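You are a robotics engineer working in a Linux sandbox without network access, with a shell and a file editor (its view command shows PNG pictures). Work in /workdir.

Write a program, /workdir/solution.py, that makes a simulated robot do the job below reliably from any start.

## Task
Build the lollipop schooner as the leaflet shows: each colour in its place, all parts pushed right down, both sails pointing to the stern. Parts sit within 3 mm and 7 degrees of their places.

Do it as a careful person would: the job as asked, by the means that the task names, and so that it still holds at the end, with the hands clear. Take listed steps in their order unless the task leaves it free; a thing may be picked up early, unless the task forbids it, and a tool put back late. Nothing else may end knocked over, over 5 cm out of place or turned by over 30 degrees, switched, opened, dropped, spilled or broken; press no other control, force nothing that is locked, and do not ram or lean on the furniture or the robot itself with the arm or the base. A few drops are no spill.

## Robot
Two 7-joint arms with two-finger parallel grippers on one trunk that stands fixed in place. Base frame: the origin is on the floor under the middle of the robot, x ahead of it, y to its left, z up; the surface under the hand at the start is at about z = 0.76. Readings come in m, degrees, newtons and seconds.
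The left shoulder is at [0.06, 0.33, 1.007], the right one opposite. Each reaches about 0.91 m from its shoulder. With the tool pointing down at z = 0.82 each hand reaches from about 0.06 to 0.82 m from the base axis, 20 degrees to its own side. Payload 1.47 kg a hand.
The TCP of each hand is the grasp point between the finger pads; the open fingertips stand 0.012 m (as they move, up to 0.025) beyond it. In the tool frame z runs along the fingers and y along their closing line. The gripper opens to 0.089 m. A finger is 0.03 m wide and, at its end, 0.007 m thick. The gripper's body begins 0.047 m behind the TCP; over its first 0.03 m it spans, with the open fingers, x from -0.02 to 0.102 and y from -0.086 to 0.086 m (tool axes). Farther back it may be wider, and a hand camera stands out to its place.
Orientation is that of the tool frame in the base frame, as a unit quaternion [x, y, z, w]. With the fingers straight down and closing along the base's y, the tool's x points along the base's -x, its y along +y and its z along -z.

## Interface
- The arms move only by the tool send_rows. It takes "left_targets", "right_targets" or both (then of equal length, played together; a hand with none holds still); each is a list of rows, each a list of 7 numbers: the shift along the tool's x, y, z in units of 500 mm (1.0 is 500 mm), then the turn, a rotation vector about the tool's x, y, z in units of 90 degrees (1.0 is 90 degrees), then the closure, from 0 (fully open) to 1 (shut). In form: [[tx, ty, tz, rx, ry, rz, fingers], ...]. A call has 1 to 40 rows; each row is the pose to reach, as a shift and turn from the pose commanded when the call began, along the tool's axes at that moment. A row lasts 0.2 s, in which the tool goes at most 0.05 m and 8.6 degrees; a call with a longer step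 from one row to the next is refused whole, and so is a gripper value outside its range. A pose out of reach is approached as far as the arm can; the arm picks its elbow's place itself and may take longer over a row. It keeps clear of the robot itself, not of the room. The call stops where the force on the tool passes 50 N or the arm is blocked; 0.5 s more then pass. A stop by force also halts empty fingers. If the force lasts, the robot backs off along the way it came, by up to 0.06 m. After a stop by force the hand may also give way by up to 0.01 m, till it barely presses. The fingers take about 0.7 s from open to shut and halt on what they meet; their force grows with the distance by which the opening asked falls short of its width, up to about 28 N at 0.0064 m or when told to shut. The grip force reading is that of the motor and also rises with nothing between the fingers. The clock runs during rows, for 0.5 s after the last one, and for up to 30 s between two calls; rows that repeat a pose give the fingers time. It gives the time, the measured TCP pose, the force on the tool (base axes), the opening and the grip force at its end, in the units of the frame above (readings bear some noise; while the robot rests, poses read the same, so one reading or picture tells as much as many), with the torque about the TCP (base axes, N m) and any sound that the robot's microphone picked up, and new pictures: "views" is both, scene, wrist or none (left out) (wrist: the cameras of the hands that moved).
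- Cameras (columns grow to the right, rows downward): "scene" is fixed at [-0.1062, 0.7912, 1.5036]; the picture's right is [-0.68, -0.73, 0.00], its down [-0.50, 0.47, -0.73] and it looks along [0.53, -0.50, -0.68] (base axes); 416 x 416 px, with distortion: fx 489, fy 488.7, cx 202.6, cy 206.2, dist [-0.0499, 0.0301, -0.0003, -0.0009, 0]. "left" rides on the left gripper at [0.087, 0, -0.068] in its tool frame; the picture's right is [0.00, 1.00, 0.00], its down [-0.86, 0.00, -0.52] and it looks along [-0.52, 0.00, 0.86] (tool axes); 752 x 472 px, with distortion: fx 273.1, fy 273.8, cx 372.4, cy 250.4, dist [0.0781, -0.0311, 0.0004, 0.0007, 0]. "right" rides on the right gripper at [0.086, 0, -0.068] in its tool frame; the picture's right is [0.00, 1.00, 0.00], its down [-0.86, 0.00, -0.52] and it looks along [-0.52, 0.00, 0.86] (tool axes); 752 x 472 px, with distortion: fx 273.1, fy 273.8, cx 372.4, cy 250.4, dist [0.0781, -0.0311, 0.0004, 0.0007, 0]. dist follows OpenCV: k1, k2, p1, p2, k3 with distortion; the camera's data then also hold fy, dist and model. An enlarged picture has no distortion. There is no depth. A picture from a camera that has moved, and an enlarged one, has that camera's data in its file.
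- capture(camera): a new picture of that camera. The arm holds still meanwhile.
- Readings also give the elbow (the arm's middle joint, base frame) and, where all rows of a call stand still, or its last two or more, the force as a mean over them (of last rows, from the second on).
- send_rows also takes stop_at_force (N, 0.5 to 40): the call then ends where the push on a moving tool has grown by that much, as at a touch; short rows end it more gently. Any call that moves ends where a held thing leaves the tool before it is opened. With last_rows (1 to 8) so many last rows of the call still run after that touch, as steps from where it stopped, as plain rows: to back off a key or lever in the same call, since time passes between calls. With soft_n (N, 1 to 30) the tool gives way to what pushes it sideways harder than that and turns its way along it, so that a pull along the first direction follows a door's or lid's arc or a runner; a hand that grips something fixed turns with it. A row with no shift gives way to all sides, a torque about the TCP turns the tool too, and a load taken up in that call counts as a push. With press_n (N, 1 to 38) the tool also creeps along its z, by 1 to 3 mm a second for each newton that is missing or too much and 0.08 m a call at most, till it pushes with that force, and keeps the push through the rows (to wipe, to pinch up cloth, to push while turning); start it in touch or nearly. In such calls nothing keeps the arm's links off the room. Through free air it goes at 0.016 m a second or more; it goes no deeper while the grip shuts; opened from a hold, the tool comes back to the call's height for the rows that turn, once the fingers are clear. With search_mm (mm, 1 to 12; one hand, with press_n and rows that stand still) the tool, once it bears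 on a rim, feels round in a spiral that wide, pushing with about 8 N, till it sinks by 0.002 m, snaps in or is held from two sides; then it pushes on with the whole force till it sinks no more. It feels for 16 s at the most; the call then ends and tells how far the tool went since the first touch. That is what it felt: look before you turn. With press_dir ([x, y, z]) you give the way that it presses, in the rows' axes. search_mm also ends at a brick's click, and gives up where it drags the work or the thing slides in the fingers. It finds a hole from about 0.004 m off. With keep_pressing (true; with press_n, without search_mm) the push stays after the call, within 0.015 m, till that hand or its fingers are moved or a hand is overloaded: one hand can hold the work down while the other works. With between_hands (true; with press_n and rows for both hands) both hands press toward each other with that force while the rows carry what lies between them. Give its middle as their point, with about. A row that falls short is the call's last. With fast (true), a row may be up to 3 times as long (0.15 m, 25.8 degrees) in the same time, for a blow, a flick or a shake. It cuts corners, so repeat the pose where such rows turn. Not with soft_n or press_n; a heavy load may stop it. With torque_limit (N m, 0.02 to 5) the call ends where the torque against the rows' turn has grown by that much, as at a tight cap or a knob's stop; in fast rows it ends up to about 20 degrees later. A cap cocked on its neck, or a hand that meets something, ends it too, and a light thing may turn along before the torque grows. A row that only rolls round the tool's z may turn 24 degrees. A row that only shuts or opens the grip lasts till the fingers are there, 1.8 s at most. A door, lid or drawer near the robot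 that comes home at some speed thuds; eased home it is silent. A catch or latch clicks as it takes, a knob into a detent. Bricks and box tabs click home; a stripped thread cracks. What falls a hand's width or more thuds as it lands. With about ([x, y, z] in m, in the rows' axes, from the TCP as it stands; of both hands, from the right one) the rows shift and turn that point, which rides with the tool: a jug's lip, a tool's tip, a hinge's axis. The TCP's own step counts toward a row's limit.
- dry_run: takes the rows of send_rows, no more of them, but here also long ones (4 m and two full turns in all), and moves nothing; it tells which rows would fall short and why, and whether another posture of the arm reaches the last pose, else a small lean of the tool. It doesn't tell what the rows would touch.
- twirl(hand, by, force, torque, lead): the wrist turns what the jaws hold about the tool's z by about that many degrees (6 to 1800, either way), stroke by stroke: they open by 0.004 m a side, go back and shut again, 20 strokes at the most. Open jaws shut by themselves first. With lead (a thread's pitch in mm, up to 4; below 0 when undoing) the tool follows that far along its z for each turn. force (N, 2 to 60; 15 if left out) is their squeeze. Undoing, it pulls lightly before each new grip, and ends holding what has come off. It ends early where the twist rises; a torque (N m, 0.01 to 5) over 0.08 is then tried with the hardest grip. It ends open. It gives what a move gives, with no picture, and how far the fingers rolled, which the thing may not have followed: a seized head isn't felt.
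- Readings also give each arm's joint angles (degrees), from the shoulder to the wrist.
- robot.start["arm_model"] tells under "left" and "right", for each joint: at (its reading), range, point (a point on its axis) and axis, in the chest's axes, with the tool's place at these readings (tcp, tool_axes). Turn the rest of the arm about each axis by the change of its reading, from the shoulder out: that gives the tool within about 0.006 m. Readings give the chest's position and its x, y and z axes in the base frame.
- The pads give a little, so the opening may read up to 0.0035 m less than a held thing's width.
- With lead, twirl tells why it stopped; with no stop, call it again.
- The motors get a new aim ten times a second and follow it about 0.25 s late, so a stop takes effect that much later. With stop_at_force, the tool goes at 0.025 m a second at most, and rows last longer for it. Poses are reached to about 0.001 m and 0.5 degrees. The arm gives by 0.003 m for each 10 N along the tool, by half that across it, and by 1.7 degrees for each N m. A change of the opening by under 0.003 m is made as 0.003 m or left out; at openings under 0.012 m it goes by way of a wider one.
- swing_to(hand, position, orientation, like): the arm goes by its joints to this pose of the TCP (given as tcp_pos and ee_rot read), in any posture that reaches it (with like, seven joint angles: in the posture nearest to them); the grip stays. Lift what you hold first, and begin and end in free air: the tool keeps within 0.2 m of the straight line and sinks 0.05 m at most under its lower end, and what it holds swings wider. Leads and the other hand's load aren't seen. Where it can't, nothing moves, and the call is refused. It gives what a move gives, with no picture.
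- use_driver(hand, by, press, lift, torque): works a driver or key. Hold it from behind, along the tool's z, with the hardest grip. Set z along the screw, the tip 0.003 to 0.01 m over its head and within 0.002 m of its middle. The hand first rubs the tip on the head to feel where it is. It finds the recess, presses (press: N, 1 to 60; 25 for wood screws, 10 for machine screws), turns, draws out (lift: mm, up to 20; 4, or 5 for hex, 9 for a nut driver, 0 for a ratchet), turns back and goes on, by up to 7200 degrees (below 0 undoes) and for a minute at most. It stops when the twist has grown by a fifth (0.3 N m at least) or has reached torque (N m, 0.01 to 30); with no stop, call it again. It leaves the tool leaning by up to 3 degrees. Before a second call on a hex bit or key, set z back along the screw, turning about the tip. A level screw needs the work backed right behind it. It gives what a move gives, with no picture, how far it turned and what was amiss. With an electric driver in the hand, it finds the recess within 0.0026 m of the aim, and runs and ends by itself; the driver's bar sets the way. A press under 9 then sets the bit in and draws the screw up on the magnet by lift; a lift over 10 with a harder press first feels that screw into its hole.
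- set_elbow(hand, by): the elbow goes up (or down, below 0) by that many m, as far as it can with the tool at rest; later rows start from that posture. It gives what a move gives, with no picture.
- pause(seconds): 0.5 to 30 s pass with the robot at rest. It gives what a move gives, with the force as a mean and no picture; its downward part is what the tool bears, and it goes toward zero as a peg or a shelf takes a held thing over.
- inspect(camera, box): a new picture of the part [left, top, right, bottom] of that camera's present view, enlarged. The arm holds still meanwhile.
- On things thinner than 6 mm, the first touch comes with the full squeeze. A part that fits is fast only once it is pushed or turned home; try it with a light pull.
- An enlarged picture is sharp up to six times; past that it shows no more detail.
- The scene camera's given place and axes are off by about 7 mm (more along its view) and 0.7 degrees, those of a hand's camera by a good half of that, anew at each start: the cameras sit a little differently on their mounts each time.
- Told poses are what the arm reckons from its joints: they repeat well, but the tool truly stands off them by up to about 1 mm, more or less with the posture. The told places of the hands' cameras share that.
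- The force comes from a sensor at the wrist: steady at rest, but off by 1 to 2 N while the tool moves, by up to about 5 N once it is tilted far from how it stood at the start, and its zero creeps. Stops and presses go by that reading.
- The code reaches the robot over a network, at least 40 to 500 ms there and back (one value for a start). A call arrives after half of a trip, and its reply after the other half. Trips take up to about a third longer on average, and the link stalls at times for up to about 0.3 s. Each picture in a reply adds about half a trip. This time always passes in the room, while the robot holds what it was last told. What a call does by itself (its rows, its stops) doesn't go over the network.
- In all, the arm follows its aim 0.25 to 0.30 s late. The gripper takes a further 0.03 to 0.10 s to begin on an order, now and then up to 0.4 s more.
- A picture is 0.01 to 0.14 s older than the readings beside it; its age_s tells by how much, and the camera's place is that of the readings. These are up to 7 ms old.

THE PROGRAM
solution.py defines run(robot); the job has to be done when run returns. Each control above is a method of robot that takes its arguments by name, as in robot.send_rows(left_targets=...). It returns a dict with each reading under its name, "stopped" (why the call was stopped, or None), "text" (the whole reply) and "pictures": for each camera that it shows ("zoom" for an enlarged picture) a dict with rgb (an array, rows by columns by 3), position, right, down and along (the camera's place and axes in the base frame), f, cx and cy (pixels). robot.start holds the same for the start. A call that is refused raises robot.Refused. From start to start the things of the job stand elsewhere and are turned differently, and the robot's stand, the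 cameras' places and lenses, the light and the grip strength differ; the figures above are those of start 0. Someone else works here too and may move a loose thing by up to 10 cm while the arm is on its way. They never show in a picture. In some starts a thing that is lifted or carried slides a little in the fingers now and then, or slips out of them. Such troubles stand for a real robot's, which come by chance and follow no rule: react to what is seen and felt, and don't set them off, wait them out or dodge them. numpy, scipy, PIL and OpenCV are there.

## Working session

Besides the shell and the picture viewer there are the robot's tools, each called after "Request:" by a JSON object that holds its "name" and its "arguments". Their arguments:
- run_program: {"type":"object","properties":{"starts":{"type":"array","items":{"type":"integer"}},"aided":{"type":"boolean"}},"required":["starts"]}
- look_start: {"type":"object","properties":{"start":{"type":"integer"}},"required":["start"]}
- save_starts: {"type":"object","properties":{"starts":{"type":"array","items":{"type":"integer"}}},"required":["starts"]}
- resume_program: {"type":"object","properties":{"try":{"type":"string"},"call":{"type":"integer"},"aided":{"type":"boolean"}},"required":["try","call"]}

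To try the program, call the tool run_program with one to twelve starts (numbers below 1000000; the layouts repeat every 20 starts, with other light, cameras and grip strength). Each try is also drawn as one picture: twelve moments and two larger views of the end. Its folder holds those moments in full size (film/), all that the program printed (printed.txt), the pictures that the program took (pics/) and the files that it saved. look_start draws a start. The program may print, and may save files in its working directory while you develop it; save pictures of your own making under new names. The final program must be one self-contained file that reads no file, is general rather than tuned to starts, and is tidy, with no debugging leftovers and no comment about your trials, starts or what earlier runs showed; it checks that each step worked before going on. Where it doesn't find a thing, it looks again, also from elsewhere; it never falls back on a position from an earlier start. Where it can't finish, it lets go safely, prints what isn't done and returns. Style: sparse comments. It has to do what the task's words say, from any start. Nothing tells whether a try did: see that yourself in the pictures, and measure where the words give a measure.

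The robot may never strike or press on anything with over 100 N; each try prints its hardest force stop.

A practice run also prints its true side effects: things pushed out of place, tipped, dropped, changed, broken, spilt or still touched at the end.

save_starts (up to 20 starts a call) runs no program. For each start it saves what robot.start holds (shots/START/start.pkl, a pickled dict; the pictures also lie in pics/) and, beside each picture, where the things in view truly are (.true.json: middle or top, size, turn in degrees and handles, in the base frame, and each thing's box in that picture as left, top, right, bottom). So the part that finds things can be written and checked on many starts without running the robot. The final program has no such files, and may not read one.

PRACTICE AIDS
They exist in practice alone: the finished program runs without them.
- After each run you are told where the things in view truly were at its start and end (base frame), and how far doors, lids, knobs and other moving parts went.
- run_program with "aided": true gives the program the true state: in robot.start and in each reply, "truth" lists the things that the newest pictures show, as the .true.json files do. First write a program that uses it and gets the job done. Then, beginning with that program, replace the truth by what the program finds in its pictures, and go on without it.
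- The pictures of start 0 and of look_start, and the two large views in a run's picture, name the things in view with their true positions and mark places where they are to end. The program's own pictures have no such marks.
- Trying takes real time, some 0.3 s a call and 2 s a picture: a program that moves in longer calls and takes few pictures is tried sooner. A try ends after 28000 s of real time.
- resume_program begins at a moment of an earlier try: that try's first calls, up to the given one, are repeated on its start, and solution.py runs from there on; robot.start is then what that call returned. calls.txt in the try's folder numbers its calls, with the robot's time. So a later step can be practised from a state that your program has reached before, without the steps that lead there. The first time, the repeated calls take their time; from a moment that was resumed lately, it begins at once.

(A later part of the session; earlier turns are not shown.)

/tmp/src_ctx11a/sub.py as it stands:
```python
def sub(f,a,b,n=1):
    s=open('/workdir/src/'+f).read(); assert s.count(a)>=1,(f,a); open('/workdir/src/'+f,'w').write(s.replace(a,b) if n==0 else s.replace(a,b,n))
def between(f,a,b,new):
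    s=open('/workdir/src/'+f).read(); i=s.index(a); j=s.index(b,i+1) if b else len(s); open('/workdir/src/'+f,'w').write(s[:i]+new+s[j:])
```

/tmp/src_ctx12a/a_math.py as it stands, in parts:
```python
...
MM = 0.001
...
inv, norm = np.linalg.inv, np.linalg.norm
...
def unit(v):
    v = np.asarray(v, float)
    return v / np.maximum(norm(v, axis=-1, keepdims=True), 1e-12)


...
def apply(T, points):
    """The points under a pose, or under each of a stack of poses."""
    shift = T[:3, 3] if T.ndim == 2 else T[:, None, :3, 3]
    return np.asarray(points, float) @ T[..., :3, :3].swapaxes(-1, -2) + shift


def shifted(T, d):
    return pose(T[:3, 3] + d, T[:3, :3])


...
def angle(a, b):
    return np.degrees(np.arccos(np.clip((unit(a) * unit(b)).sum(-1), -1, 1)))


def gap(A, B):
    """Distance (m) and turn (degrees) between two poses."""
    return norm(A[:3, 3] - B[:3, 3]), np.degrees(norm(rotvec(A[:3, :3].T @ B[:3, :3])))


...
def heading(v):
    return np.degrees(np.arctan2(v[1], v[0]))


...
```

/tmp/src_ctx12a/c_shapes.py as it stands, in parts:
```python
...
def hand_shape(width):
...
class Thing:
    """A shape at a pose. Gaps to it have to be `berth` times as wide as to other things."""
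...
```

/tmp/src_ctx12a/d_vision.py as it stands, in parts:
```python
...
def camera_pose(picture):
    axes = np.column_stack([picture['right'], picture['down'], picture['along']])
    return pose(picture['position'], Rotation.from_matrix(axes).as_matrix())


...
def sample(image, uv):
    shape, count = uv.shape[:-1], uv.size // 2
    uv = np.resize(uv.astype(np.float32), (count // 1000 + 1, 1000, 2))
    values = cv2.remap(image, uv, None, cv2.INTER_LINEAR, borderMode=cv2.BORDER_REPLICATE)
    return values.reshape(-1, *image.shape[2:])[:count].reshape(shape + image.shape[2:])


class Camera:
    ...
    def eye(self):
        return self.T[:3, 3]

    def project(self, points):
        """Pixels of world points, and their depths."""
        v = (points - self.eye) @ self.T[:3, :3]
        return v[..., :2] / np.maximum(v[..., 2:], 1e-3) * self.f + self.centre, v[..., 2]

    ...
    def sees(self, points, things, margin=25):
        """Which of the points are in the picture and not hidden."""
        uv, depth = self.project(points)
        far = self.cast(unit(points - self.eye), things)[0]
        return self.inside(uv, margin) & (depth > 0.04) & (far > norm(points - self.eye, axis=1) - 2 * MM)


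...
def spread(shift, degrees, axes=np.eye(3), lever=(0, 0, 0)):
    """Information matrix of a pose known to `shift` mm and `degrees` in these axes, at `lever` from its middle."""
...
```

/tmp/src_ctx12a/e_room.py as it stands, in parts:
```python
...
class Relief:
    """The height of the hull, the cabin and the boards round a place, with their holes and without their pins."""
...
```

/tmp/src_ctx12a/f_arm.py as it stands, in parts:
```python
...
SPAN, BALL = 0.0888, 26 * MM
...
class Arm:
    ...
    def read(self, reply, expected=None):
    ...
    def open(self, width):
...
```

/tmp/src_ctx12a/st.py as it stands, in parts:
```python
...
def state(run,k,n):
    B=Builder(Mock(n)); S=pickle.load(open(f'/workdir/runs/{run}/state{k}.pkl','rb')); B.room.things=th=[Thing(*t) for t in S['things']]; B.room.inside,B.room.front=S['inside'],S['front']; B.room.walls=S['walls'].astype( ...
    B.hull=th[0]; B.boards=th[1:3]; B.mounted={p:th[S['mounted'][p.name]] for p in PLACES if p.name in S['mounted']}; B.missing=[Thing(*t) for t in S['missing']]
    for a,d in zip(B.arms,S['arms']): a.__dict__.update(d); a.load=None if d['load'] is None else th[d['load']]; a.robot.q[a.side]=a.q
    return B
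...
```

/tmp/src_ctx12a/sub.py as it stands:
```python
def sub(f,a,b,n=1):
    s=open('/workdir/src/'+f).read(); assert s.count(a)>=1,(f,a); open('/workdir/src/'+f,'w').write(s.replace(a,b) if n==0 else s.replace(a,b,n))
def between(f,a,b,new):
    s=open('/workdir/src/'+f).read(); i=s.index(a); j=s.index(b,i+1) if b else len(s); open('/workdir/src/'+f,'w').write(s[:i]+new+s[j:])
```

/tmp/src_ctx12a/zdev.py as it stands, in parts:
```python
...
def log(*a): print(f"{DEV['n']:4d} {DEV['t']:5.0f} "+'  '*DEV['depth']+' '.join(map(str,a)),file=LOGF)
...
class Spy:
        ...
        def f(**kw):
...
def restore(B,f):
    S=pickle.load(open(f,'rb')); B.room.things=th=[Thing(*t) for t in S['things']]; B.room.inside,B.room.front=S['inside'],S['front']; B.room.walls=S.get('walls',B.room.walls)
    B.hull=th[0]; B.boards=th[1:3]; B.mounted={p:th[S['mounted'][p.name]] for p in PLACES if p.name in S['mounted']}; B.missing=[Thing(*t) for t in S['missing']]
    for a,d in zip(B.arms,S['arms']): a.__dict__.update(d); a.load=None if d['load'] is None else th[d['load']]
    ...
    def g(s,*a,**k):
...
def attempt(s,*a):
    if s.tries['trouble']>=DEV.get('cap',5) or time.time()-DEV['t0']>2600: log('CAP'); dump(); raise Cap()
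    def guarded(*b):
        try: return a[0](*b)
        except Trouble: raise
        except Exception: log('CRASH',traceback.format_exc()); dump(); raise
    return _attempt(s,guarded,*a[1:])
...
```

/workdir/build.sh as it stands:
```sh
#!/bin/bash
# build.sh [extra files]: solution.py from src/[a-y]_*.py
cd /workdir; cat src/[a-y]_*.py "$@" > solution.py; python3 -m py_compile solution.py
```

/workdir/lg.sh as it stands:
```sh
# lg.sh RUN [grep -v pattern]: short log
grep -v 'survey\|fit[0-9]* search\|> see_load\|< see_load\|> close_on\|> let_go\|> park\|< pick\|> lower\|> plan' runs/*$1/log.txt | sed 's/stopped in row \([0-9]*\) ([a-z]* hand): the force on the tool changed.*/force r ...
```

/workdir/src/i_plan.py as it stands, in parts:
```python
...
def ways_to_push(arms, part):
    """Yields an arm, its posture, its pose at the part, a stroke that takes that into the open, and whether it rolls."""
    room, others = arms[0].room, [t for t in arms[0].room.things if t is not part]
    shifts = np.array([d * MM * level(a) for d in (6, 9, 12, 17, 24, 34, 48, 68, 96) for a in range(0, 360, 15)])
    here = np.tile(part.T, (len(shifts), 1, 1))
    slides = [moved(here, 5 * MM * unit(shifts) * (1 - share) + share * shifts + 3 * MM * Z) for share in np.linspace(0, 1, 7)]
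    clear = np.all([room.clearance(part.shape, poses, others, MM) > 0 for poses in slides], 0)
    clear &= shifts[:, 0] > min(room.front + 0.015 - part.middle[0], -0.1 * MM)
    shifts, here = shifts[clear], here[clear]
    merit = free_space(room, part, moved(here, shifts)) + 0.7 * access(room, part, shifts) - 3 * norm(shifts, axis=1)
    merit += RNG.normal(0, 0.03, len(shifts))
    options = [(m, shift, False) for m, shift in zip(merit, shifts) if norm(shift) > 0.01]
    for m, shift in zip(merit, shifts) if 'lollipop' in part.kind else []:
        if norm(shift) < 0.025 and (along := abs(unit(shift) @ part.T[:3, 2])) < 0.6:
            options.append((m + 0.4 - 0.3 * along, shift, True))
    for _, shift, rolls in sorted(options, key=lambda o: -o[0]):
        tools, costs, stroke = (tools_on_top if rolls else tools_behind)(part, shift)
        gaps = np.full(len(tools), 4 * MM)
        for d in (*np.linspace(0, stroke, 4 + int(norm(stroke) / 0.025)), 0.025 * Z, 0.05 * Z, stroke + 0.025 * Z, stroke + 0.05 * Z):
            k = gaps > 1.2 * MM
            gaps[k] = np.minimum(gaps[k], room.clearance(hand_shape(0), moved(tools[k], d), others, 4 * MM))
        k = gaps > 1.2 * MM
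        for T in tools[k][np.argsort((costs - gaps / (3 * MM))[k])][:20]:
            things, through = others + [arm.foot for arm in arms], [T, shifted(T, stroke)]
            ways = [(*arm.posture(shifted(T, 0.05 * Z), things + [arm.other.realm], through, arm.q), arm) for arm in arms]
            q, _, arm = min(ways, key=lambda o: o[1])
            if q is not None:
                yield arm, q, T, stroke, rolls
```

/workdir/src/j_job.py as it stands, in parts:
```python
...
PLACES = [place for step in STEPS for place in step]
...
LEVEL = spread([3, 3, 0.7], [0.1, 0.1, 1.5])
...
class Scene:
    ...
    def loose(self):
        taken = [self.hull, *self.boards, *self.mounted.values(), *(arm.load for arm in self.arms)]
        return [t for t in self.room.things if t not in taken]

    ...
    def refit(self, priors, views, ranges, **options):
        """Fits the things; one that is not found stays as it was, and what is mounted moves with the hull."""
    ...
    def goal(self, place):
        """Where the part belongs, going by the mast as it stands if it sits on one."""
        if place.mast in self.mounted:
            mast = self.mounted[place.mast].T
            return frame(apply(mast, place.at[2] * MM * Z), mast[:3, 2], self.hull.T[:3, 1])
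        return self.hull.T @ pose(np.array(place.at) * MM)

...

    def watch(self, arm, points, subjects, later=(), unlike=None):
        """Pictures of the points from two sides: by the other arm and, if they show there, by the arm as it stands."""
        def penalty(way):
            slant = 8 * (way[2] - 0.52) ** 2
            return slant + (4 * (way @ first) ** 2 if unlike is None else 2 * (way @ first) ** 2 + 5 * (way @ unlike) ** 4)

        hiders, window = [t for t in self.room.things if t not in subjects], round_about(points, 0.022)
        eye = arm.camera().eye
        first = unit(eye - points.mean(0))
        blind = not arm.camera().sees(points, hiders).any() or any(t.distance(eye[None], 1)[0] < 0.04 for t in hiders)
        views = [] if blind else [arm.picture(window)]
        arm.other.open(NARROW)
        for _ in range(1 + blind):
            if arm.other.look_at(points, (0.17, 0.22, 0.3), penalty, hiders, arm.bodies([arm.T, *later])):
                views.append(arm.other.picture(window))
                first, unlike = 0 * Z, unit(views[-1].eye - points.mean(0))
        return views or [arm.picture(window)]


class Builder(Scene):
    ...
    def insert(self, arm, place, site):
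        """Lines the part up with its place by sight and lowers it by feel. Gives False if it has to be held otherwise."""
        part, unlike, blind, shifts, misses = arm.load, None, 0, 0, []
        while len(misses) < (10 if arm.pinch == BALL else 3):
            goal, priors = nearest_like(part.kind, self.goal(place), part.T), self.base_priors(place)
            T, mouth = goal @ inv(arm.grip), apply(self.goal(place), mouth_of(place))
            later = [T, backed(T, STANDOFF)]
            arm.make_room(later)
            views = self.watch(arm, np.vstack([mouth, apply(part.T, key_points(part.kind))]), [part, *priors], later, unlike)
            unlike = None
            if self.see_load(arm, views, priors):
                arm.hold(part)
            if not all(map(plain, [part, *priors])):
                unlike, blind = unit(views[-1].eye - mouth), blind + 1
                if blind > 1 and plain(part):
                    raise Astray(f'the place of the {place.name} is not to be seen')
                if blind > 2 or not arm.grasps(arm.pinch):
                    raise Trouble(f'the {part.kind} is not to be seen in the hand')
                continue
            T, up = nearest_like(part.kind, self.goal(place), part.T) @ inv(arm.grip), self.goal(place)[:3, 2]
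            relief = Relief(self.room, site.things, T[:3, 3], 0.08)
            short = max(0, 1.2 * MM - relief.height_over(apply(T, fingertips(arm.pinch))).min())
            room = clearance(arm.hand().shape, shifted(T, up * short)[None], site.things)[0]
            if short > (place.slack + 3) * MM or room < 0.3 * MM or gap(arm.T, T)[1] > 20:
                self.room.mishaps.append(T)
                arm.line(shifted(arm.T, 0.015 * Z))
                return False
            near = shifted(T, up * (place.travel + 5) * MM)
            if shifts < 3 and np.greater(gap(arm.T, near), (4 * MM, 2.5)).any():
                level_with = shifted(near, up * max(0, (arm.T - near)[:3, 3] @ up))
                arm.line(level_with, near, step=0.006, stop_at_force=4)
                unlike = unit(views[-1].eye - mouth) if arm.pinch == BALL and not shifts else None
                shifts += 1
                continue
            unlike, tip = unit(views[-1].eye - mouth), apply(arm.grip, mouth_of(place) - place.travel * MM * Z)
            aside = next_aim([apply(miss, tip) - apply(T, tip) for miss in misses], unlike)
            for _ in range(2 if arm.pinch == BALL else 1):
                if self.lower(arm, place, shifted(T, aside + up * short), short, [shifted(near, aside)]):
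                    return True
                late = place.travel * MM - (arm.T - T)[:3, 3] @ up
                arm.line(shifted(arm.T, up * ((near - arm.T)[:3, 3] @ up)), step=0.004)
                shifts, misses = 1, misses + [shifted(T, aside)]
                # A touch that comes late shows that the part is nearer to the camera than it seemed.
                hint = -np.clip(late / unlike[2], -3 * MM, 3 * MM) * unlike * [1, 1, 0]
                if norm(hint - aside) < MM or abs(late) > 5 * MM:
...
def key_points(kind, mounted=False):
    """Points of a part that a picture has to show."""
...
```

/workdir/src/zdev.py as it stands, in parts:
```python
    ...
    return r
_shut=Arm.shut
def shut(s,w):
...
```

```bash
cd /workdir; sed -n 288,300p runs/048_start140/calls.txt; ls runs/048_start140/pics | grep png | sed -n 60,70p; ls runs | tail -30 | tr '\n' ' '; cat src/mock.py; cat src/plan0.py
```

```text
288 510.3 s swing_to
289 512.0 s swing_to
290 513.8 s swing_to
291 513.9 s inspect
292 515.7 s send_rows
293 515.8 s inspect
294 517.2 s inspect
295 518.9 s send_rows
296 520.1 s send_rows
297 520.2 s inspect
298 521.6 s inspect
299 523.3 s send_rows
300 524.5 s send_rows
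252_zoom.png
254_zoom.png
258_zoom.png
262_zoom.png
265_zoom.png
270_zoom.png
277_zoom.png
281_zoom.png
284_zoom.png
287_zoom.png
291_zoom.png
040_start103 040_start106 040_start108 040_start115 040_start118 041_start103 042_start101 045_start120 045_start122 045_start124 045_start129 045_start130 045_start131 046_start120 047_start123 047_start125 047_start127 047_start132 047_start133 047_start134 047_start135 047_start136 047_start137 047_start139 048_start140 048_start141 048_start143 048_start146 048_start148 048_start158 class Mock:
    class Refused(Exception): pass
    def __init__(s,n):
        s.start=S=pickle.load(open(f'/workdir/shots/{n}/start.pkl','rb')); S['truth']=[]
        for c in ('scene','left','right'): S['truth']+=json.load(open(f'/workdir/shots/{n}/pics/000_{c}.true.json'))['things']
        s.ch={k:Chain(S['arm_model'][k],pose(S['chest position'],np.array(S['chest axes']).T)) for k in ('left','right')}
        s.q={k:np.radians(S[k+'_joint angles']) for k in s.ch}; s.w={k:0.0888 for k in s.ch}; s.t=0; s.n=0; s.pics=0
    def T(s,k): return s.ch[k].forward(s.q[k])[0][0]
    def reply(s):
        r=dict(stopped=None,text='',time=s.t); s.n+=1
        for k in s.ch:
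            T=s.T(k); r.update({k+'_tcp_pos':T[:3,3],k+'_ee_rot':Rotation.from_matrix(T[:3,:3]).as_quat(),k+'_joint angles':np.degrees(s.q[k]),k+'_gripper_width':s.w[k],k+'_ft_force':[0,0,0],k+'_finger_force':5})
        return r
    def swing_to(s,hand,position,orientation,like): s.t+=0.8+np.abs(np.radians(like)-s.q[hand]).max(); s.q[hand]=np.radians(like); return s.reply()
    def send_rows(s,left_targets=None,right_targets=None,**kw):
        k,rows=('left',left_targets) if left_targets else ('right',right_targets); T0=s.T(k); assert len(rows)<=40
        for r in rows[len(rows)%3::3]+rows[-1:]:
            s.q[k]=s.ch[k].track((T0@twist(np.r_[np.array(r[:3])*0.5,np.array(r[3:6])*np.pi/2]))[None],s.q[k][None])[0][0]
        s.w[k]=0.0888*(1-r[6]); s.t+=0.5+0.2*len(rows); return s.reply()
    def capture(s,camera):
        p=dict(s.start['pictures'][camera]); C=s.T(camera)@MOUNT0; s.pics+=1
        p.update(position=C[:3,3],right=C[:3,0],down=C[:3,1],along=C[:3,2]); return dict(pictures={camera:p,'zoom':p},truth=s.start['truth'])
    def inspect(s,camera,box): return s.capture(camera)
# offline planning test over the layouts with true poses
exec(open('/workdir/src/det.py').read().split("if __name__")[0]); exec(open('/workdir/src/mock.py').read())
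def scene(n):
    V,F,T,room=setup(n); B=Builder(Mock(n)); B.room.__dict__.update(room.__dict__); B.hull=F[0]; B.boards=F[1:]
    B.room.things+=[Thing(k,P@pose([0,0,0.006*(k=='lifebuoy')])) for k,P,_ in pickle.load(open(f'/workdir/data/det{n}.pkl','rb'))]
    map_clutter(B.room,V)
    return B
if __name__=='__main__':
  for n in map(int,sys.argv[1:]):
    B=scene(n); s=f'{n}'; t0=time.time()
    for step in STEPS:
        for place in step:
            for margin in MARGINS:
                parts=[t for t in B.loose() if t.kind==place.kind]; tight='t'*(margin<0.002)
                plans=[(p,t) for t in parts if (p:=B.plan(t,place,margin))]
                if plans: break
            (cost,source,c),part=min(plans,key=lambda o:o[0][0],default=((0,B.pick_site(parts[0],margin),None),parts[0]))
            tl=lambda T: f'{angle(T[:3,2],-Z):.0f}'
            s+=f" {place.kind[:2]+place.kind.split()[-1][0]}:"+(f"{c.arm.side[0].upper()}{cost:.1f}"+('H' if len(c.poses)==1 else '')+tight+('s' if c.width==0.004 else '') if c else 'NONE')
            if not c: s+=f'(g{len(choose(source.pinches,[source],300))})'
            part.T=B.goal(place); B.mounted[place]=part
    print(s,round(time.time()-t0),flush=True)
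```

```bash
cd /workdir; export OMP_NUM_THREADS=1 OPENBLAS_NUM_THREADS=1; cat >> src/d_vision.py <<'E'


def hole_offset(centre, radius, views, scene):
    """How far the dark mouth of a hole in a level face lies from `centre`."""
    grid = 0.2 * MM * np.mgrid[-35:36, -35:36, 0:1].reshape(3, -1).T
    disc = (norm(grid, axis=1) < radius).reshape(71, 71).astype(np.float32)
    H, b = np.diag(np.array([2, 2, 0.8]) ** -2.0), np.zeros(3)
    for view in views:
        seen = view.sees(centre + grid, scene, 2).reshape(71, 71).astype(np.float32)
        seen = cv2.erode(seen, np.ones((3, 3)))
        if seen.mean() < 0.4:
            continue
        red = sample(view.rgb, view.project(centre + grid)[0])[:, 0].reshape(71, 71)
        dark, light = np.percentile(red[seen > 0], [2, 50])
        darkness = np.clip((light - red) / (light - dark + 1), 0, 1).astype(np.float32)
        merit = cv2.filter2D(seen * (2 * darkness - 1), -1, disc / disc.sum()).ravel()
        best = np.where(norm(grid, axis=1) < 4 * MM, merit, -1).argmax()
        DBG.append((merit[best], dark/light, grid[best]*1e3, seen.mean(), np.hstack([red, seen*255]), unit(view.eye-centre)))
        if merit[best] > 0.35 and dark < 0.6 * light:
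            sight = unit(view.eye - centre)
            across = (np.eye(3) - np.outer(sight, sight)) / 0.25 ** 2
            H, b = H + across, b + across @ grid[best]
    return np.linalg.solve(H, b)
E
./build.sh; cat > /tmp/h1.py <<'E'
exec(open('/workdir/src/st.py').read())
import re
DBG=[]
def cases(run):
    d=f'/workdir/runs/{run}'; L=open(d+'/log.txt').read().split('\n')
    calls=[(int(l.split()[0]),float(l.split()[1])) for l in open(d+'/calls.txt') if 'inspect' in l or 'capture' in l]
    fs=sorted((f for f in glob.glob(d+'/pics/*.png') if '/000_' not in f),key=lambda f:int(f.split('/')[-1].split('_')[0]))
    states=sorted(int(re.findall(r'state(\d+)',f)[0]) for f in glob.glob(d+'/state*.pkl'))
    tprev=0; out=[]; cur=None
    for i,l in enumerate(L):
        w=l.split()
        if '> insert' in l: cur=(w[4],' '.join(w[5:])) if 'lollipop' in l else None; first=True; tprev=float(w[1]); npic=[]
        if cur and '> see_load' in l: t=float(w[1]); last=(tprev,t); tprev=t
        if cur and '< lower' in l and first:
            first=False; k=max(s for s in states if s<=int(w[0]))
            ps=[f for (n,t),f in zip(calls,fs) if last[0]+0.5<t<=last[1]+0.5]
            out.append((run,k,cur[0],cur[1],ps,'True' in l))
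    return out
def load(run,k,side,name,ps):
    B=state(run,k,int(run.split('start')[1])%20); place=[p for p in PLACES if p.name==name][0]; arm=B.arms[side=='right']
    P=[dict(json.load(open(f[:-3]+'json')),rgb=np.array(Image.open(f).convert('RGB'))) for f in ps]
    part=[t for t in B.loose() if t.kind==place.kind][0]; part.T=shifted(B.goal(place),29*MM*Z)
    own=norm(camera_pose(P[0])[:3,3]-part.T[:3,3])<0.15
    V=[view(B,p,(side=='right') if (own and i==0) else (side!='right')) for i,p in enumerate(P)]
    if own:
        h=Thing('hand',V[0].tool,hand_shape(0.026))
        V[0].hands=[h]
        for v in V[1:]: v.hands.append(h)
    return B,place,part,V
if __name__=='__main__':
  ims=[]
  for run in sys.argv[1:]:
    for run,k,side,name,ps,ok in cases(run):
        if not ps: continue
        B,place,part,V=load(run,k,side,name,ps)
        B.refit({part:spread(2.5,3),B.hull:LEVEL},V,(7,4,2.5,1.5))
        DBG.clear(); c=apply(B.goal(place),-41*MM*Z); d=hole_offset(c,2.4*MM,V,B.room.things)
        tip=apply(part.T,-65*MM*Z)
        print(run[-3:],name[:9],'HIT ' if ok else 'miss',len(V),f'sup {part.support:.2f} d',d*1e3,f'{norm(d[:2])*1e3:.1f}',' | '.join(f'm{m:.2f} r{r:.2f} {g[:2]} e{np.degrees(np.arcsin(s[2])):.0f}' for m,r,g,_,_,s in DBG),flush=True)
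        ims+=[x[4] for x in DBG]
  ims+=[0*ims[0]]*(-len(ims)%10)
  cv2.imwrite('/workdir/v/holes.png',np.vstack([np.hstack(ims[i:i+10]) for i in range(0,len(ims),10)]))
E
python3 /tmp/h1.py $(ls runs | grep '^04[78]_')
```

```text
123 aft port  HIT  2 sup 0.70 d [-0.2  0.4 -0.1] 0.5 m0.41 r0.34 [-0.4  0.4] e36 | m0.69 r0.20 [-0.2  0.4] e36
123 fore port HIT  2 sup 0.60 d [-0.4  0.2  0. ] 0.4 m0.55 r0.28 [-0.4  0.2] e48
123 aft starb HIT  2 sup 0.68 d [-0.2 -0.   0. ] 0.2 m0.01 r0.98 [2.6 3. ] e5 | m0.62 r0.20 [-0.2  0. ] e48
125 aft port  miss 2 sup 0.72 d [-0.1 -0.6  0.8] 0.6 m0.49 r0.49 [ 2.6 -3. ] e13 | m0.62 r0.07 [0. 0.] e60
125 fore port HIT  2 sup 0.70 d [-0.1 -0.1  0.1] 0.2 m0.80 r0.30 [0. 0.] e40 | m0.35 r0.13 [-0.2 -0.2] e60
125 aft starb miss 1 sup 0.65 d [0. 0. 0.] 0.0 m0.64 r0.89 [ 1.2 -3.8] e4
125 fore star miss 1 sup 0.62 d [0. 0. 0.] 0.0 m-0.09 r0.46 [-2.6  3. ] e14
127 aft port  HIT  2 sup 0.76 d [-1.  -0.2  0.6] 1.0 m0.73 r0.24 [-1.6  0.2] e32 | m0.80 r0.24 [ 0.8 -0.4] e25
127 fore port HIT  2 sup 0.68 d [0.  0.4 0.9] 0.4 m0.75 r0.22 [-1.6  1.4] e30 | m0.74 r0.01 [0. 0.] e61
127 aft starb HIT  2 sup 0.70 d [-0.2 -0.   0. ] 0.2 m0.81 r0.10 [-0.2  0. ] e48
127 fore star HIT  2 sup 0.67 d [ 0.2 -0.1  0. ] 0.2 m0.79 r0.26 [ 0.2 -0.2] e36
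132 aft port  miss 2 sup 0.69 d [-0.  -0.2  0. ] 0.2 m0.78 r0.28 [ 0.  -0.2] e36
132 fore port HIT  2 sup 0.69 d [-0.4  0.   0. ] 0.4 m0.21 r0.21 [ 0.  -0.2] e78 | m0.77 r0.15 [-0.4  0. ] e48
132 fore star HIT  2 sup 0.69 d [ 0.2 -0.   0. ] 0.2 m0.23 r0.11 [0.  0.2] e78 | m0.66 r0.04 [0.2 0. ] e60
132 aft starb HIT  3 sup 0.51 d [ 0.3  0.2 -0. ] 0.4 m0.41 r0.03 [0.  0.4] e61 | m0.81 r0.12 [0.6 0. ] e41 | m0.11 r0.79 [-0.2  1.6] e25
133 aft port  HIT  2 sup 0.74 d [-0.8 -0.2  0.6] 0.8 m0.63 r0.25 [-1.6  0.6] e25 | m0.76 r0.24 [ 0.  -0.2] e48
133 fore port miss 3 sup 0.48 d [-0.  -0.3 -0.2] 0.3 m0.67 r0.32 [ 0.  -0.2] e26 | m0.77 r0.32 [-0.6 -0.4] e36
133 aft starb HIT  2 sup 0.66 d [ 0.6 -0.4  0.7] 0.8 m0.66 r0.26 [2.  0.2] e24 | m0.77 r0.18 [-0.2 -0.2] e48
133 fore star HIT  2 sup 0.67 d [-0.2 -0.   0. ] 0.2 m0.77 r0.10 [-0.2  0. ] e49
134 aft port  HIT  2 sup 0.50 d [0. 0. 0.] 0.0 m0.64 r0.94 [ 3.8 -0.2] e5 | m0.71 r0.03 [0. 0.] e60
134 fore port HIT  2 sup 0.71 d [ 0.1 -0.1  0.3] 0.1 m0.58 r0.03 [0. 0.] e69 | m0.73 r0.32 [-0.4 -0.4] e24
134 aft starb HIT  2 sup 0.66 d [-0.3 -0.4  0.5] 0.5 m0.70 r0.21 [-1.  -0.2] e44 | m0.64 r0.17 [0. 0.] e37
134 fore star HIT  2 sup 0.62 d [-0.2 -0.   0. ] 0.2 m0.79 r0.16 [-0.2  0. ] e48
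135 aft port  miss 2 sup 0.67 d [ 0.2 -0.2  0. ] 0.3 m0.76 r0.24 [ 0.2 -0.2] e36
135 fore port HIT  2 sup 0.70 d [-0.2  0.  -0. ] 0.2 m0.76 r0.26 [-0.2  0. ] e36
135 fore star HIT  2 sup 0.64 d [ 0.2 -0.   0. ] 0.2 m-0.07 r0.58 [ 3.8 -0.6] e13 | m0.58 r0.12 [0.2 0. ] e48
135 aft starb HIT  2 sup 0.70 d [ 0.2 -0.1  0.2] 0.2 m0.59 r0.05 [0.2 0. ] e68 | m0.71 r0.18 [ 0.2 -0.4] e37
136 aft port  HIT  1 sup 0.73 d [-0.7  0.3  0.1] 0.8 m0.80 r0.11 [-0.8  0.4] e48
136 fore port HIT  1 sup 0.63 d [ 0.  -0.2 -0. ] 0.2 m0.54 r0.02 [ 0.  -0.2] e67
136 aft starb HIT  1 sup 0.67 d [0. 0. 0.] 0.0 m-0.19 r0.95 [3.8 0.4] e6
136 fore star HIT  2 sup 0.75 d [ 0.4 -0.1  0.4] 0.4 m0.75 r0.23 [0.8 0. ] e50 | m0.80 r0.17 [-0.2  0. ] e36
137 aft port  HIT  2 sup 0.76 d [-0.4 -0.1  0.5] 0.4 m0.78 r0.21 [-1.  -0.8] e40 | m0.77 r0.20 [0. 0.] e49
137 fore port HIT  3 sup 0.50 d [-0.5  0.1  0.5] 0.5 m0.80 r0.18 [0.  0.2] e50 | m0.79 r0.25 [-0.6 -0.4] e37 | m0.80 r0.20 [0.  0.2] e48
137 fore star HIT  3 sup 0.55 d [0.3 0.3 0.7] 0.4 m0.83 r0.12 [-0.6  0.2] e51 | m0.74 r0.14 [0.2 1. ] e48 | m0.82 r0.16 [ 0.2 -0.4] e48
137 aft starb HIT  3 sup 0.46 d [ 0.2 -0.7 -0. ] 0.7 m0.78 r0.25 [ 0.  -0.8] e28 | m0.71 r0.27 [ 0.2 -0.2] e24
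139 aft port  miss 3 sup 0.52 d [-0.4  0.1  0.3] 0.4 m0.69 r0.32 [0.6 0.2] e39 | m0.72 r0.13 [-0.6  0.2] e48 | m0.68 r0.27 [-0.8  0. ] e36
139 aft port  HIT  2 sup 0.72 d [-0.5  0.   0. ] 0.5 m0.79 r0.27 [-0.6  0. ] e36 | m0.67 r0.24 [-0.4  0. ] e48
139 fore port HIT  1 sup 0.68 d [ 0. -0.  0.] 0.0 m0.78 r0.17 [0. 0.] e37
139 aft starb HIT  2 sup 0.65 d [0. 0. 0.] 0.0 m0.24 r0.62 [ 3.8 -1.2] e14 | m0.76 r0.13 [0. 0.] e48
139 fore star miss 1 sup 0.70 d [1.6 0.3 0.5] 1.6 m0.66 r0.30 [2.8 0.2] e25
140 aft port  HIT  1 sup 0.71 d [ 0.  -0.7  0.1] 0.7 m0.69 r0.24 [ 0.  -0.8] e49
140 fore port HIT  2 sup 0.59 d [ 0.2  0.  -0. ] 0.2 m0.77 r0.28 [0.2 0. ] e38
140 aft starb HIT  2 sup 0.72 d [0. 0. 0.] 0.0 m0.76 r0.08 [0. 0.] e54 | m0.71 r0.19 [0. 0.] e48
140 fore star miss 1 sup 0.69 d [-0.8  1.5  0.6] 1.7 m0.69 r0.28 [-1.4  2.6] e26Traceback (most recent call last):
  File "/tmp/h1.py", line 35, in <module>
    B,place,part,V=load(run,k,side,name,ps)
                   ~~~~^^^^^^^^^^^^^^^^^^^^
  File "/tmp/h1.py", line 22, in load
    part=[t for t in B.loose() if t.kind==place.kind][0]; part.T=shifted(B.goal(place),29*MM*Z)
         ~~~~~~~~~~~~~~~~~~~~~~~~~~~~~~~~~~~~~~~~~~~~^^^
IndexError: list index out of range
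```

```bash
cd /workdir; python3 - <<'E'
import glob,collections
C=collections.Counter()
for f in glob.glob('runs/04[0578]_*/log.txt'):
    cur=False
    for l in open(f):
        if '> insert' in l: cur='lollipop' in l; k=0; seen=False
        if cur and '> see_load' in l: seen=True
        if cur and '< lower' in l:
            C[('first' if k==0 else 'look' if seen else 'hint','True' in l)]+=1; k+=1; seen=False
print(C)
E
```

```text
Counter({('first', True): 89, ('first', False): 25, ('look', False): 24, ('hint', False): 22, ('hint', True): 14, ('look', True): 7})
```

```bash
cd /workdir; export OMP_NUM_THREADS=1 OPENBLAS_NUM_THREADS=1; python3 - <<'E'
exec(open('/workdir/src/sub.py').read())
between('d_vision.py','def hole_offset',None,'''def hole_offset(centre, radius, views, scene):
    """How far the dark mouth of a hole in a level face lies from `centre`."""
    grid = 0.2 * MM * np.mgrid[-35:36, -35:36, 0:1].reshape(3, -1).T
    disc = (norm(grid, axis=1) < radius).reshape(71, 71).astype(float)
    H, b = np.diag(np.array([2, 2, 0.8]) ** -2), np.zeros(3)
    for view in views:
        sight = unit(view.eye - centre)
        seen = cv2.erode(view.sees(centre + grid, scene, 2).reshape(71, 71).astype(float), np.ones((3, 3)))
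        if seen.mean() < 0.4 or sight[2] < 0.3:
            continue
        red = sample(view.rgb, view.project(centre + grid)[0])[:, 0].reshape(71, 71)
        dark, light = np.percentile(red[seen > 0], [2, 50])
        darkness = np.clip((light - red) / (light - dark + 1), 0, 1)
        merit = cv2.filter2D(seen * (2 * darkness - 1), -1, disc / disc.sum()).ravel() * (norm(grid, axis=1) < 5 * MM)
        if merit.max() > 0.35 and dark < 0.55 * light:
            across = (np.eye(3) - np.outer(sight, sight)) / 0.25 ** 2
            H, b = H + across, b + across @ grid[merit.argmax()]
    return np.linalg.solve(H, b)
''')
sub('j_job.py',"def watch(self, arm, points, subjects, later=(), unlike=None):","def watch(self, arm, points, subjects, later=(), unlike=None, twice=False):")
sub('j_job.py',"for _ in range(1 + blind):","for _ in range(2 if blind or twice else 1):")
sub('j_job.py',"""            views = self.watch(arm, np.vstack([mouth, apply(part.T, key_points(part.kind))]), [part, *priors], later, unlike)
""","""            points = np.vstack([mouth, apply(part.T, key_points(part.kind))])
            views = self.watch(arm, points, [part, *priors], later, unlike, stick and shifts > 0)
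""")
sub('j_job.py',"""        part, unlike, blind, shifts, misses = arm.load, None, 0, 0, []
        while len(misses) < (10 if arm.pinch == BALL else 3):""","""        part, stick, unlike, blind, shifts, misses = arm.load, arm.pinch == BALL, None, 0, 0, []
        while len(misses) < (10 if stick else 3):""")
sub('j_job.py',"""            relief = Relief(self.room, site.things, T[:3, 3], 0.08)
""","""            if stick:
                mouth = apply(self.goal(place), -place.at[2] * MM * Z)
                T = shifted(T, hole_offset(mouth, 2.4 * MM, views, self.room.things) * [1, 1, 0])
            relief = Relief(self.room, site.things, T[:3, 3], 0.08)
""")
sub('j_job.py',"""            if shifts < 3 and np.greater(gap(arm.T, near), (4 * MM, 2.5)).any():""","""            if shifts < 3 and np.greater(gap(arm.T, near), (4 * MM, 2.5)).any():""")
sub('j_job.py',"""                unlike = unit(views[-1].eye - mouth) if arm.pinch == BALL and not shifts else None
""","")
sub('j_job.py',"for _ in range(2 if arm.pinch == BALL else 1):","for _ in range(2 if stick else 1):")
sub('i_plan.py',"""        for d in (*np.linspace(0, stroke, 4 + int(norm(stroke) / 0.025)), 0.025 * Z, 0.05 * Z, stroke + 0.025 * Z, stroke + 0.05 * Z):
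""","""        lifts = [end + height * Z for end in (0, stroke) for height in (0.025, 0.05)]
        for d in (*np.linspace(0, stroke, 4 + int(norm(stroke) / 0.025)), *lifts):
""")
sub('zdev.py',"_shut=Arm.shut","""_ho=hole_offset
def hole_offset(c,r,V,s):
    d=_ho(c,r,V,s); log('HOLE',d*1e3,[(round(heading(v.eye-c)),round(90-angle(v.eye-c,Z))) for v in V]); return d
_shut=Arm.shut""")
E
sed -n '/    def insert/,/    def lower/p' src/j_job.py; sed -n '/    def watch/,/^class Builder/p' src/j_job.py
```

```text
    def insert(self, arm, place, site):
        """Lines the part up with its place by sight and lowers it by feel. Gives False if it has to be held otherwise."""
        part, stick, unlike, blind, shifts, misses = arm.load, arm.pinch == BALL, None, 0, 0, []
        while len(misses) < (10 if stick else 3):
            goal, priors = nearest_like(part.kind, self.goal(place), part.T), self.base_priors(place)
            T, mouth = goal @ inv(arm.grip), apply(self.goal(place), mouth_of(place))
            later = [T, backed(T, STANDOFF)]
            arm.make_room(later)
            points = np.vstack([mouth, apply(part.T, key_points(part.kind))])
            views = self.watch(arm, points, [part, *priors], later, unlike, stick and shifts > 0)
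            unlike = None
            if self.see_load(arm, views, priors):
                arm.hold(part)
            if not all(map(plain, [part, *priors])):
                unlike, blind = unit(views[-1].eye - mouth), blind + 1
                if blind > 1 and plain(part):
                    raise Astray(f'the place of the {place.name} is not to be seen')
                if blind > 2 or not arm.grasps(arm.pinch):
                    raise Trouble(f'the {part.kind} is not to be seen in the hand')
                continue
            T, up = nearest_like(part.kind, self.goal(place), part.T) @ inv(arm.grip), self.goal(place)[:3, 2]
            if stick:
                mouth = apply(self.goal(place), -place.at[2] * MM * Z)
                T = shifted(T, hole_offset(mouth, 2.4 * MM, views, self.room.things) * [1, 1, 0])
            relief = Relief(self.room, site.things, T[:3, 3], 0.08)
            short = max(0, 1.2 * MM - relief.height_over(apply(T, fingertips(arm.pinch))).min())
            room = clearance(arm.hand().shape, shifted(T, up * short)[None], site.things)[0]
            if short > (place.slack + 3) * MM or room < 0.3 * MM or gap(arm.T, T)[1] > 20:
                self.room.mishaps.append(T)
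                arm.line(shifted(arm.T, 0.015 * Z))
                return False
            near = shifted(T, up * (place.travel + 5) * MM)
            if shifts < 3 and np.greater(gap(arm.T, near), (4 * MM, 2.5)).any():
                level_with = shifted(near, up * max(0, (arm.T - near)[:3, 3] @ up))
                arm.line(level_with, near, step=0.006, stop_at_force=4)
                shifts += 1
                continue
            unlike, tip = unit(views[-1].eye - mouth), apply(arm.grip, mouth_of(place) - place.travel * MM * Z)
            aside = next_aim([apply(miss, tip) - apply(T, tip) for miss in misses], unlike)
            for _ in range(2 if stick else 1):
                if self.lower(arm, place, shifted(T, aside + up * short), short, [shifted(near, aside)]):
                    return True
                late = place.travel * MM - (arm.T - T)[:3, 3] @ up
                arm.line(shifted(arm.T, up * ((near - arm.T)[:3, 3] @ up)), step=0.004)
                shifts, misses = 1, misses + [shifted(T, aside)]
                # A touch that comes late shows that the part is nearer to the camera than it seemed.
                hint = -np.clip(late / unlike[2], -3 * MM, 3 * MM) * unlike * [1, 1, 0]
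                if norm(hint - aside) < MM or abs(late) > 5 * MM:
                    break
                aside = hint
        self.room.mishaps.append(misses[0])
        raise Trouble(f'the {place.name} does not go on')

    def lower(self, arm, place, T, short=0, via=()):
    def watch(self, arm, points, subjects, later=(), unlike=None, twice=False):
        """Pictures of the points from two sides: by the other arm and, if they show there, by the arm as it stands."""
        def penalty(way):
            slant = 8 * (way[2] - 0.52) ** 2
            return slant + (4 * (way @ first) ** 2 if unlike is None else 2 * (way @ first) ** 2 + 5 * (way @ unlike) ** 4)

        hiders, window = [t for t in self.room.things if t not in subjects], round_about(points, 0.022)
        eye = arm.camera().eye
        first = unit(eye - points.mean(0))
        blind = not arm.camera().sees(points, hiders).any() or any(t.distance(eye[None], 1)[0] < 0.04 for t in hiders)
        views = [] if blind else [arm.picture(window)]
        arm.other.open(NARROW)
        for _ in range(2 if blind or twice else 1):
            if arm.other.look_at(points, (0.17, 0.22, 0.3), penalty, hiders, arm.bodies([arm.T, *later])):
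                views.append(arm.other.picture(window))
                first, unlike = 0 * Z, unit(views[-1].eye - points.mean(0))
        return views or [arm.picture(window)]


class Builder(Scene):
```

```bash
cd /workdir; export OMP_NUM_THREADS=1 OPENBLAS_NUM_THREADS=1; python3 - <<'E'
exec(open('/workdir/src/sub.py').read())
sub('j_job.py',"""            views = self.watch(arm, points, [part, *priors], later, unlike, stick and shifts > 0)
""","""            twice = stick and shifts > 0
            views = self.watch(arm, points, [part, *priors], later, None if twice else unlike, twice)
""")
E
ls runs/048_start140/*.pkl; sed -n 268,276p runs/048_start140/calls.txt; grep -n "^ 27[0-9] " runs/048_start140/log.txt | cut -c1-120 | head
```

```text
runs/048_start140/state114.pkl
runs/048_start140/state141.pkl
runs/048_start140/state166.pkl
runs/048_start140/state196.pkl
runs/048_start140/state230.pkl
runs/048_start140/state255.pkl
runs/048_start140/state327.pkl
runs/048_start140/state404.pkl
runs/048_start140/state484.pkl
runs/048_start140/state516.pkl
runs/048_start140/state544.pkl
runs/048_start140/state55.pkl
runs/048_start140/state572.pkl
runs/048_start140/state596.pkl
runs/048_start140/state81.pkl
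268 472.0 s capture
269 474.4 s swing_to
270 476.8 s swing_to
271 476.9 s capture
272 480.8 s send_rows
273 483.1 s swing_to
274 485.3 s swing_to
275 487.6 s swing_to
276 489.8 s swing_to
277: 274   477     fit39 look_over lollipop board sup 0.78/1040 moved[-0.2 -0.  -0.4] 0.1deg err[-0.3 -0.2  0.1] tilt 0/
278: 274   477     fit40 search red lollipop sup 0.82/425 moved[ 0.3 -0.2 -0.2] 0.8deg err[ 0.5 -0.1 -0.2] tilt 76/75
279: 274   477 > plan  red lollipop fore starboard lollipop 0.002
280: 274   477 < plan 1.36  left cost 1.4 w26 tilts [31, 45] at[18.1 -0.   9.6]  cpu 1
281: 274   477 > mount  red lollipop fore starboard lollipop  left cost 1.4 w26 tilts [31, 45] at[18.1 -0.   9.6]
282: 274   477   > pick  red lollipop  left cost 1.4 w26 tilts [31, 45] at[18.1 -0.   9.6]
283: 274   477     > park right 
284: 274   477     < park True  cpu 0
```

```bash
cd /workdir; grep "^ 255 " runs/048_start140/log.txt | cut -c1-120 | head -3; sed -n 250,256p runs/048_start140/calls.txt; cat > hook.py <<'E'
restore(B,'/workdir/runs/048_start140/state255.pkl'); DEV['B']=B; B.attempt(B.work)
E
./build.sh src/zdev.py
```

```text
 255   438     fit37 verify teal lollipop sup 0.67/444 moved[-0.1  0.7 -0.4] 1.2deg err[-0.4 -0.1  0.4] tilt 1/2
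 255   438     fit37 verify hull sup 0.72/178 moved[-1.4  0.3  1.4] 0.1deg err[-0.6 -0.5  1.9] tilt 0/0
 255   438   < verify None high -1.1 aside 1.0 twist 0.0 lean 1.2 cpu 0
250 437.7 s send_rows
251 437.8 s inspect
252 438.1 s inspect
253 443.8 s swing_to
254 445.0 s send_rows
255 447.3 s swing_to
256 447.3 s inspect
```

Request:
{"name": "resume_program", "arguments": {"try": "048_start140", "call": 252, "aided": true}}

```text
start 140: the program ran to its end; ended at 453 s after 10 calls; force stops 0; side effects: none; picture: runs/049_start140/film.png
truly, at the start (base frame, m): boat hull middle [0.454, 0.245, 0.789], turned 10.0 degrees; mast middle [0.381, 0.524, 0.867], turned -88.0 degrees; red sail middle [0.529, 0.442, 0.817], turned -88.0 degrees; yellow pennant middle [0.411, 0.579, 0.779], turned -171.0 degrees; mast middle [0.383, 0.449, 0.867], turned -88.0 degrees; white sail middle [0.463, 0.449, 0.817], turned -88.0 degrees; blue pennant middle [0.332, 0.611, 0.779], turned -73.0 degrees; red lollipop middle [0.502, 0.009, 0.782], turned -16.0 degrees; teal lollipop middle [0.484, -0.072, 0.778], turned -14.0 degrees; teal lollipop middle [0.494, -0.095, 0.778], turned 170.0 degrees; red lollipop middle [0.528, -0.125, 0.811], turned -89.0 degrees; white cabin middle [0.425, 0.023, 0.786], turned 24.0 degrees; small lifebuoy middle [0.456, -0.139, 0.775], turned 69.0 degrees; red rudder middle [0.401, -0.076, 0.775], turned -105.0 degrees; rigging board middle [0.452, 0.507, 0.782], turned -88.0 degrees; lollipop board middle [0.453, -0.096, 0.785], turned -89.0 degrees
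truly, at the end (base frame, m): boat hull middle [0.454, 0.245, 0.789], turned 10.0 degrees; mast middle [0.53, 0.258, 0.881], turned -121.0 degrees; red sail middle [0.529, 0.442, 0.817], turned -88.0 degrees; yellow pennant middle [0.411, 0.579, 0.779], turned -171.0 degrees; mast middle [0.429, 0.24, 0.881], turned -114.0 degrees; white sail middle [0.463, 0.449, 0.817], turned -88.0 degrees; blue pennant middle [0.332, 0.611, 0.779], turned -73.0 degrees; red lollipop middle [0.47, 0.022, 0.776], turned 142.0 degrees; teal lollipop middle [0.493, 0.285, 0.825], turned -54.0 degrees; teal lollipop middle [0.453, 0.236, 0.837], turned 2.0 degrees; red lollipop middle [0.446, 0.278, 0.825], turned -107.0 degrees; white cabin middle [0.372, 0.231, 0.827], turned 10.0 degrees; small lifebuoy middle [0.372, 0.231, 0.842], turned -170.0 degrees; red rudder middle [0.307, 0.219, 0.799], turned 9.0 degrees; lollipop board middle [0.453, -0.096, 0.785], turned -89.0 degrees; schooner leaflet middle [0.72, 0.18, 0.893], turned -90.0 degrees
calls 8 time 453 real 421 cpu 5
```

```bash
cd /workdir; cat runs/049_start140/log.txt | cut -c1-150; bash lg.sh 048_start140 | sed -n 140,161p | cut -c1-140
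```

```text
   0     0 > plan  red lollipop fore starboard lollipop 0.002
   0     0 > plan  red lollipop fore starboard lollipop 0.0011
   0     0 > free  red lollipop
   0     0   > push  red lollipop
   0     0     > park left 
   1   439     < park True  cpu 0
   4   442     fit1 look_again red lollipop sup 0.72/200 moved[ 0.2  0.9 -0. ] 1.2deg err[-0.2  1.2  0.7] tilt 88/90
   6   447     STOP send_rows stopped in row 4 (right hand): the force on the tool changed by as much as was asked; the commanded pose now lies on the
   7   451     STOP send_rows None {'press_n': 4, 'press_dir': [-0.3426080107785891, -0.00034782539165339, 0.93947838185231]}
   8   453   < push True  cpu 2
   8   453 END real 421 cpu 5
 245 426 fit35 see_load hull sup 0.84/260 moved[ 1.3 -0.5 0.6] 0.1deg err[ 1. -0.8 1.1] tilt 0/0
 250 432 fit36 see_load teal lollipop sup 0.72/443 moved[0.1 0. 0.1] 0.9deg err[ 0.7 -0.3 -0.3] tilt 0/1
 250 432 fit36 see_load hull sup 0.81/171 moved[-0.2 -0. 0.7] 0.1deg err[ 0.8 -0.9 1.2] tilt 0/0
 251 435 < lower True left [-0. -0. -2.] F[ 0.2 -0.4 1. ] w25.1
 251 435 < insert True 
 253 438 > verify right aft starboard lollipop
 255 438 fit37 verify teal lollipop sup 0.67/444 moved[-0.1 0.7 -0.4] 1.2deg err[-0.4 -0.1 0.4] tilt 1/2
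 255 438 fit37 verify hull sup 0.72/178 moved[-1.4 0.3 1.4] 0.1deg err[-0.6 -0.5 1.9] tilt 0/0
 255 438 < verify None high -1.1 aside 1.0 twist 0.0 lean 1.2
 255 438 > free red lollipop
 255 438 > push red lollipop
 256 444 < park True 
 259 447 fit38 look_again red lollipop sup 0.74/213 moved[-0.1 -0.6 -0.2] 1.0deg err[-0.4 -0.4 0.5] tilt 89/90
 261 452 STOP send_rows force row 5
 262 457 STOP send_rows None {'press_n': 4, 'press_dir': [-0.34142079696409877, 0.003386567017799484, 0.9399044475712591]}
 263 459 < push True 
 263 459 > locate red lollipop
 263 459 > look_over [501.6 8.6 785. ] 0.125 0
 264 462 < park True 
 274 477 fit39 look_over lollipop board sup 0.78/1040 moved[-0.2 -0. -0.4] 0.1deg err[-0.3 -0.2 0.1] tilt 0/0
 274 477 < plan 1.36 left cost 1.4 w26 tilts [31, 45] at[18.1 -0. 9.6] 
 274 477 > mount red lollipop fore starboard lollipop left cost 1.4 w26 tilts [31, 45] at[18.1 -0. 9.6]
```

```bash
cd /workdir; rm hook.py; ./build.sh src/zdev.py
```

```text
(no output)
```

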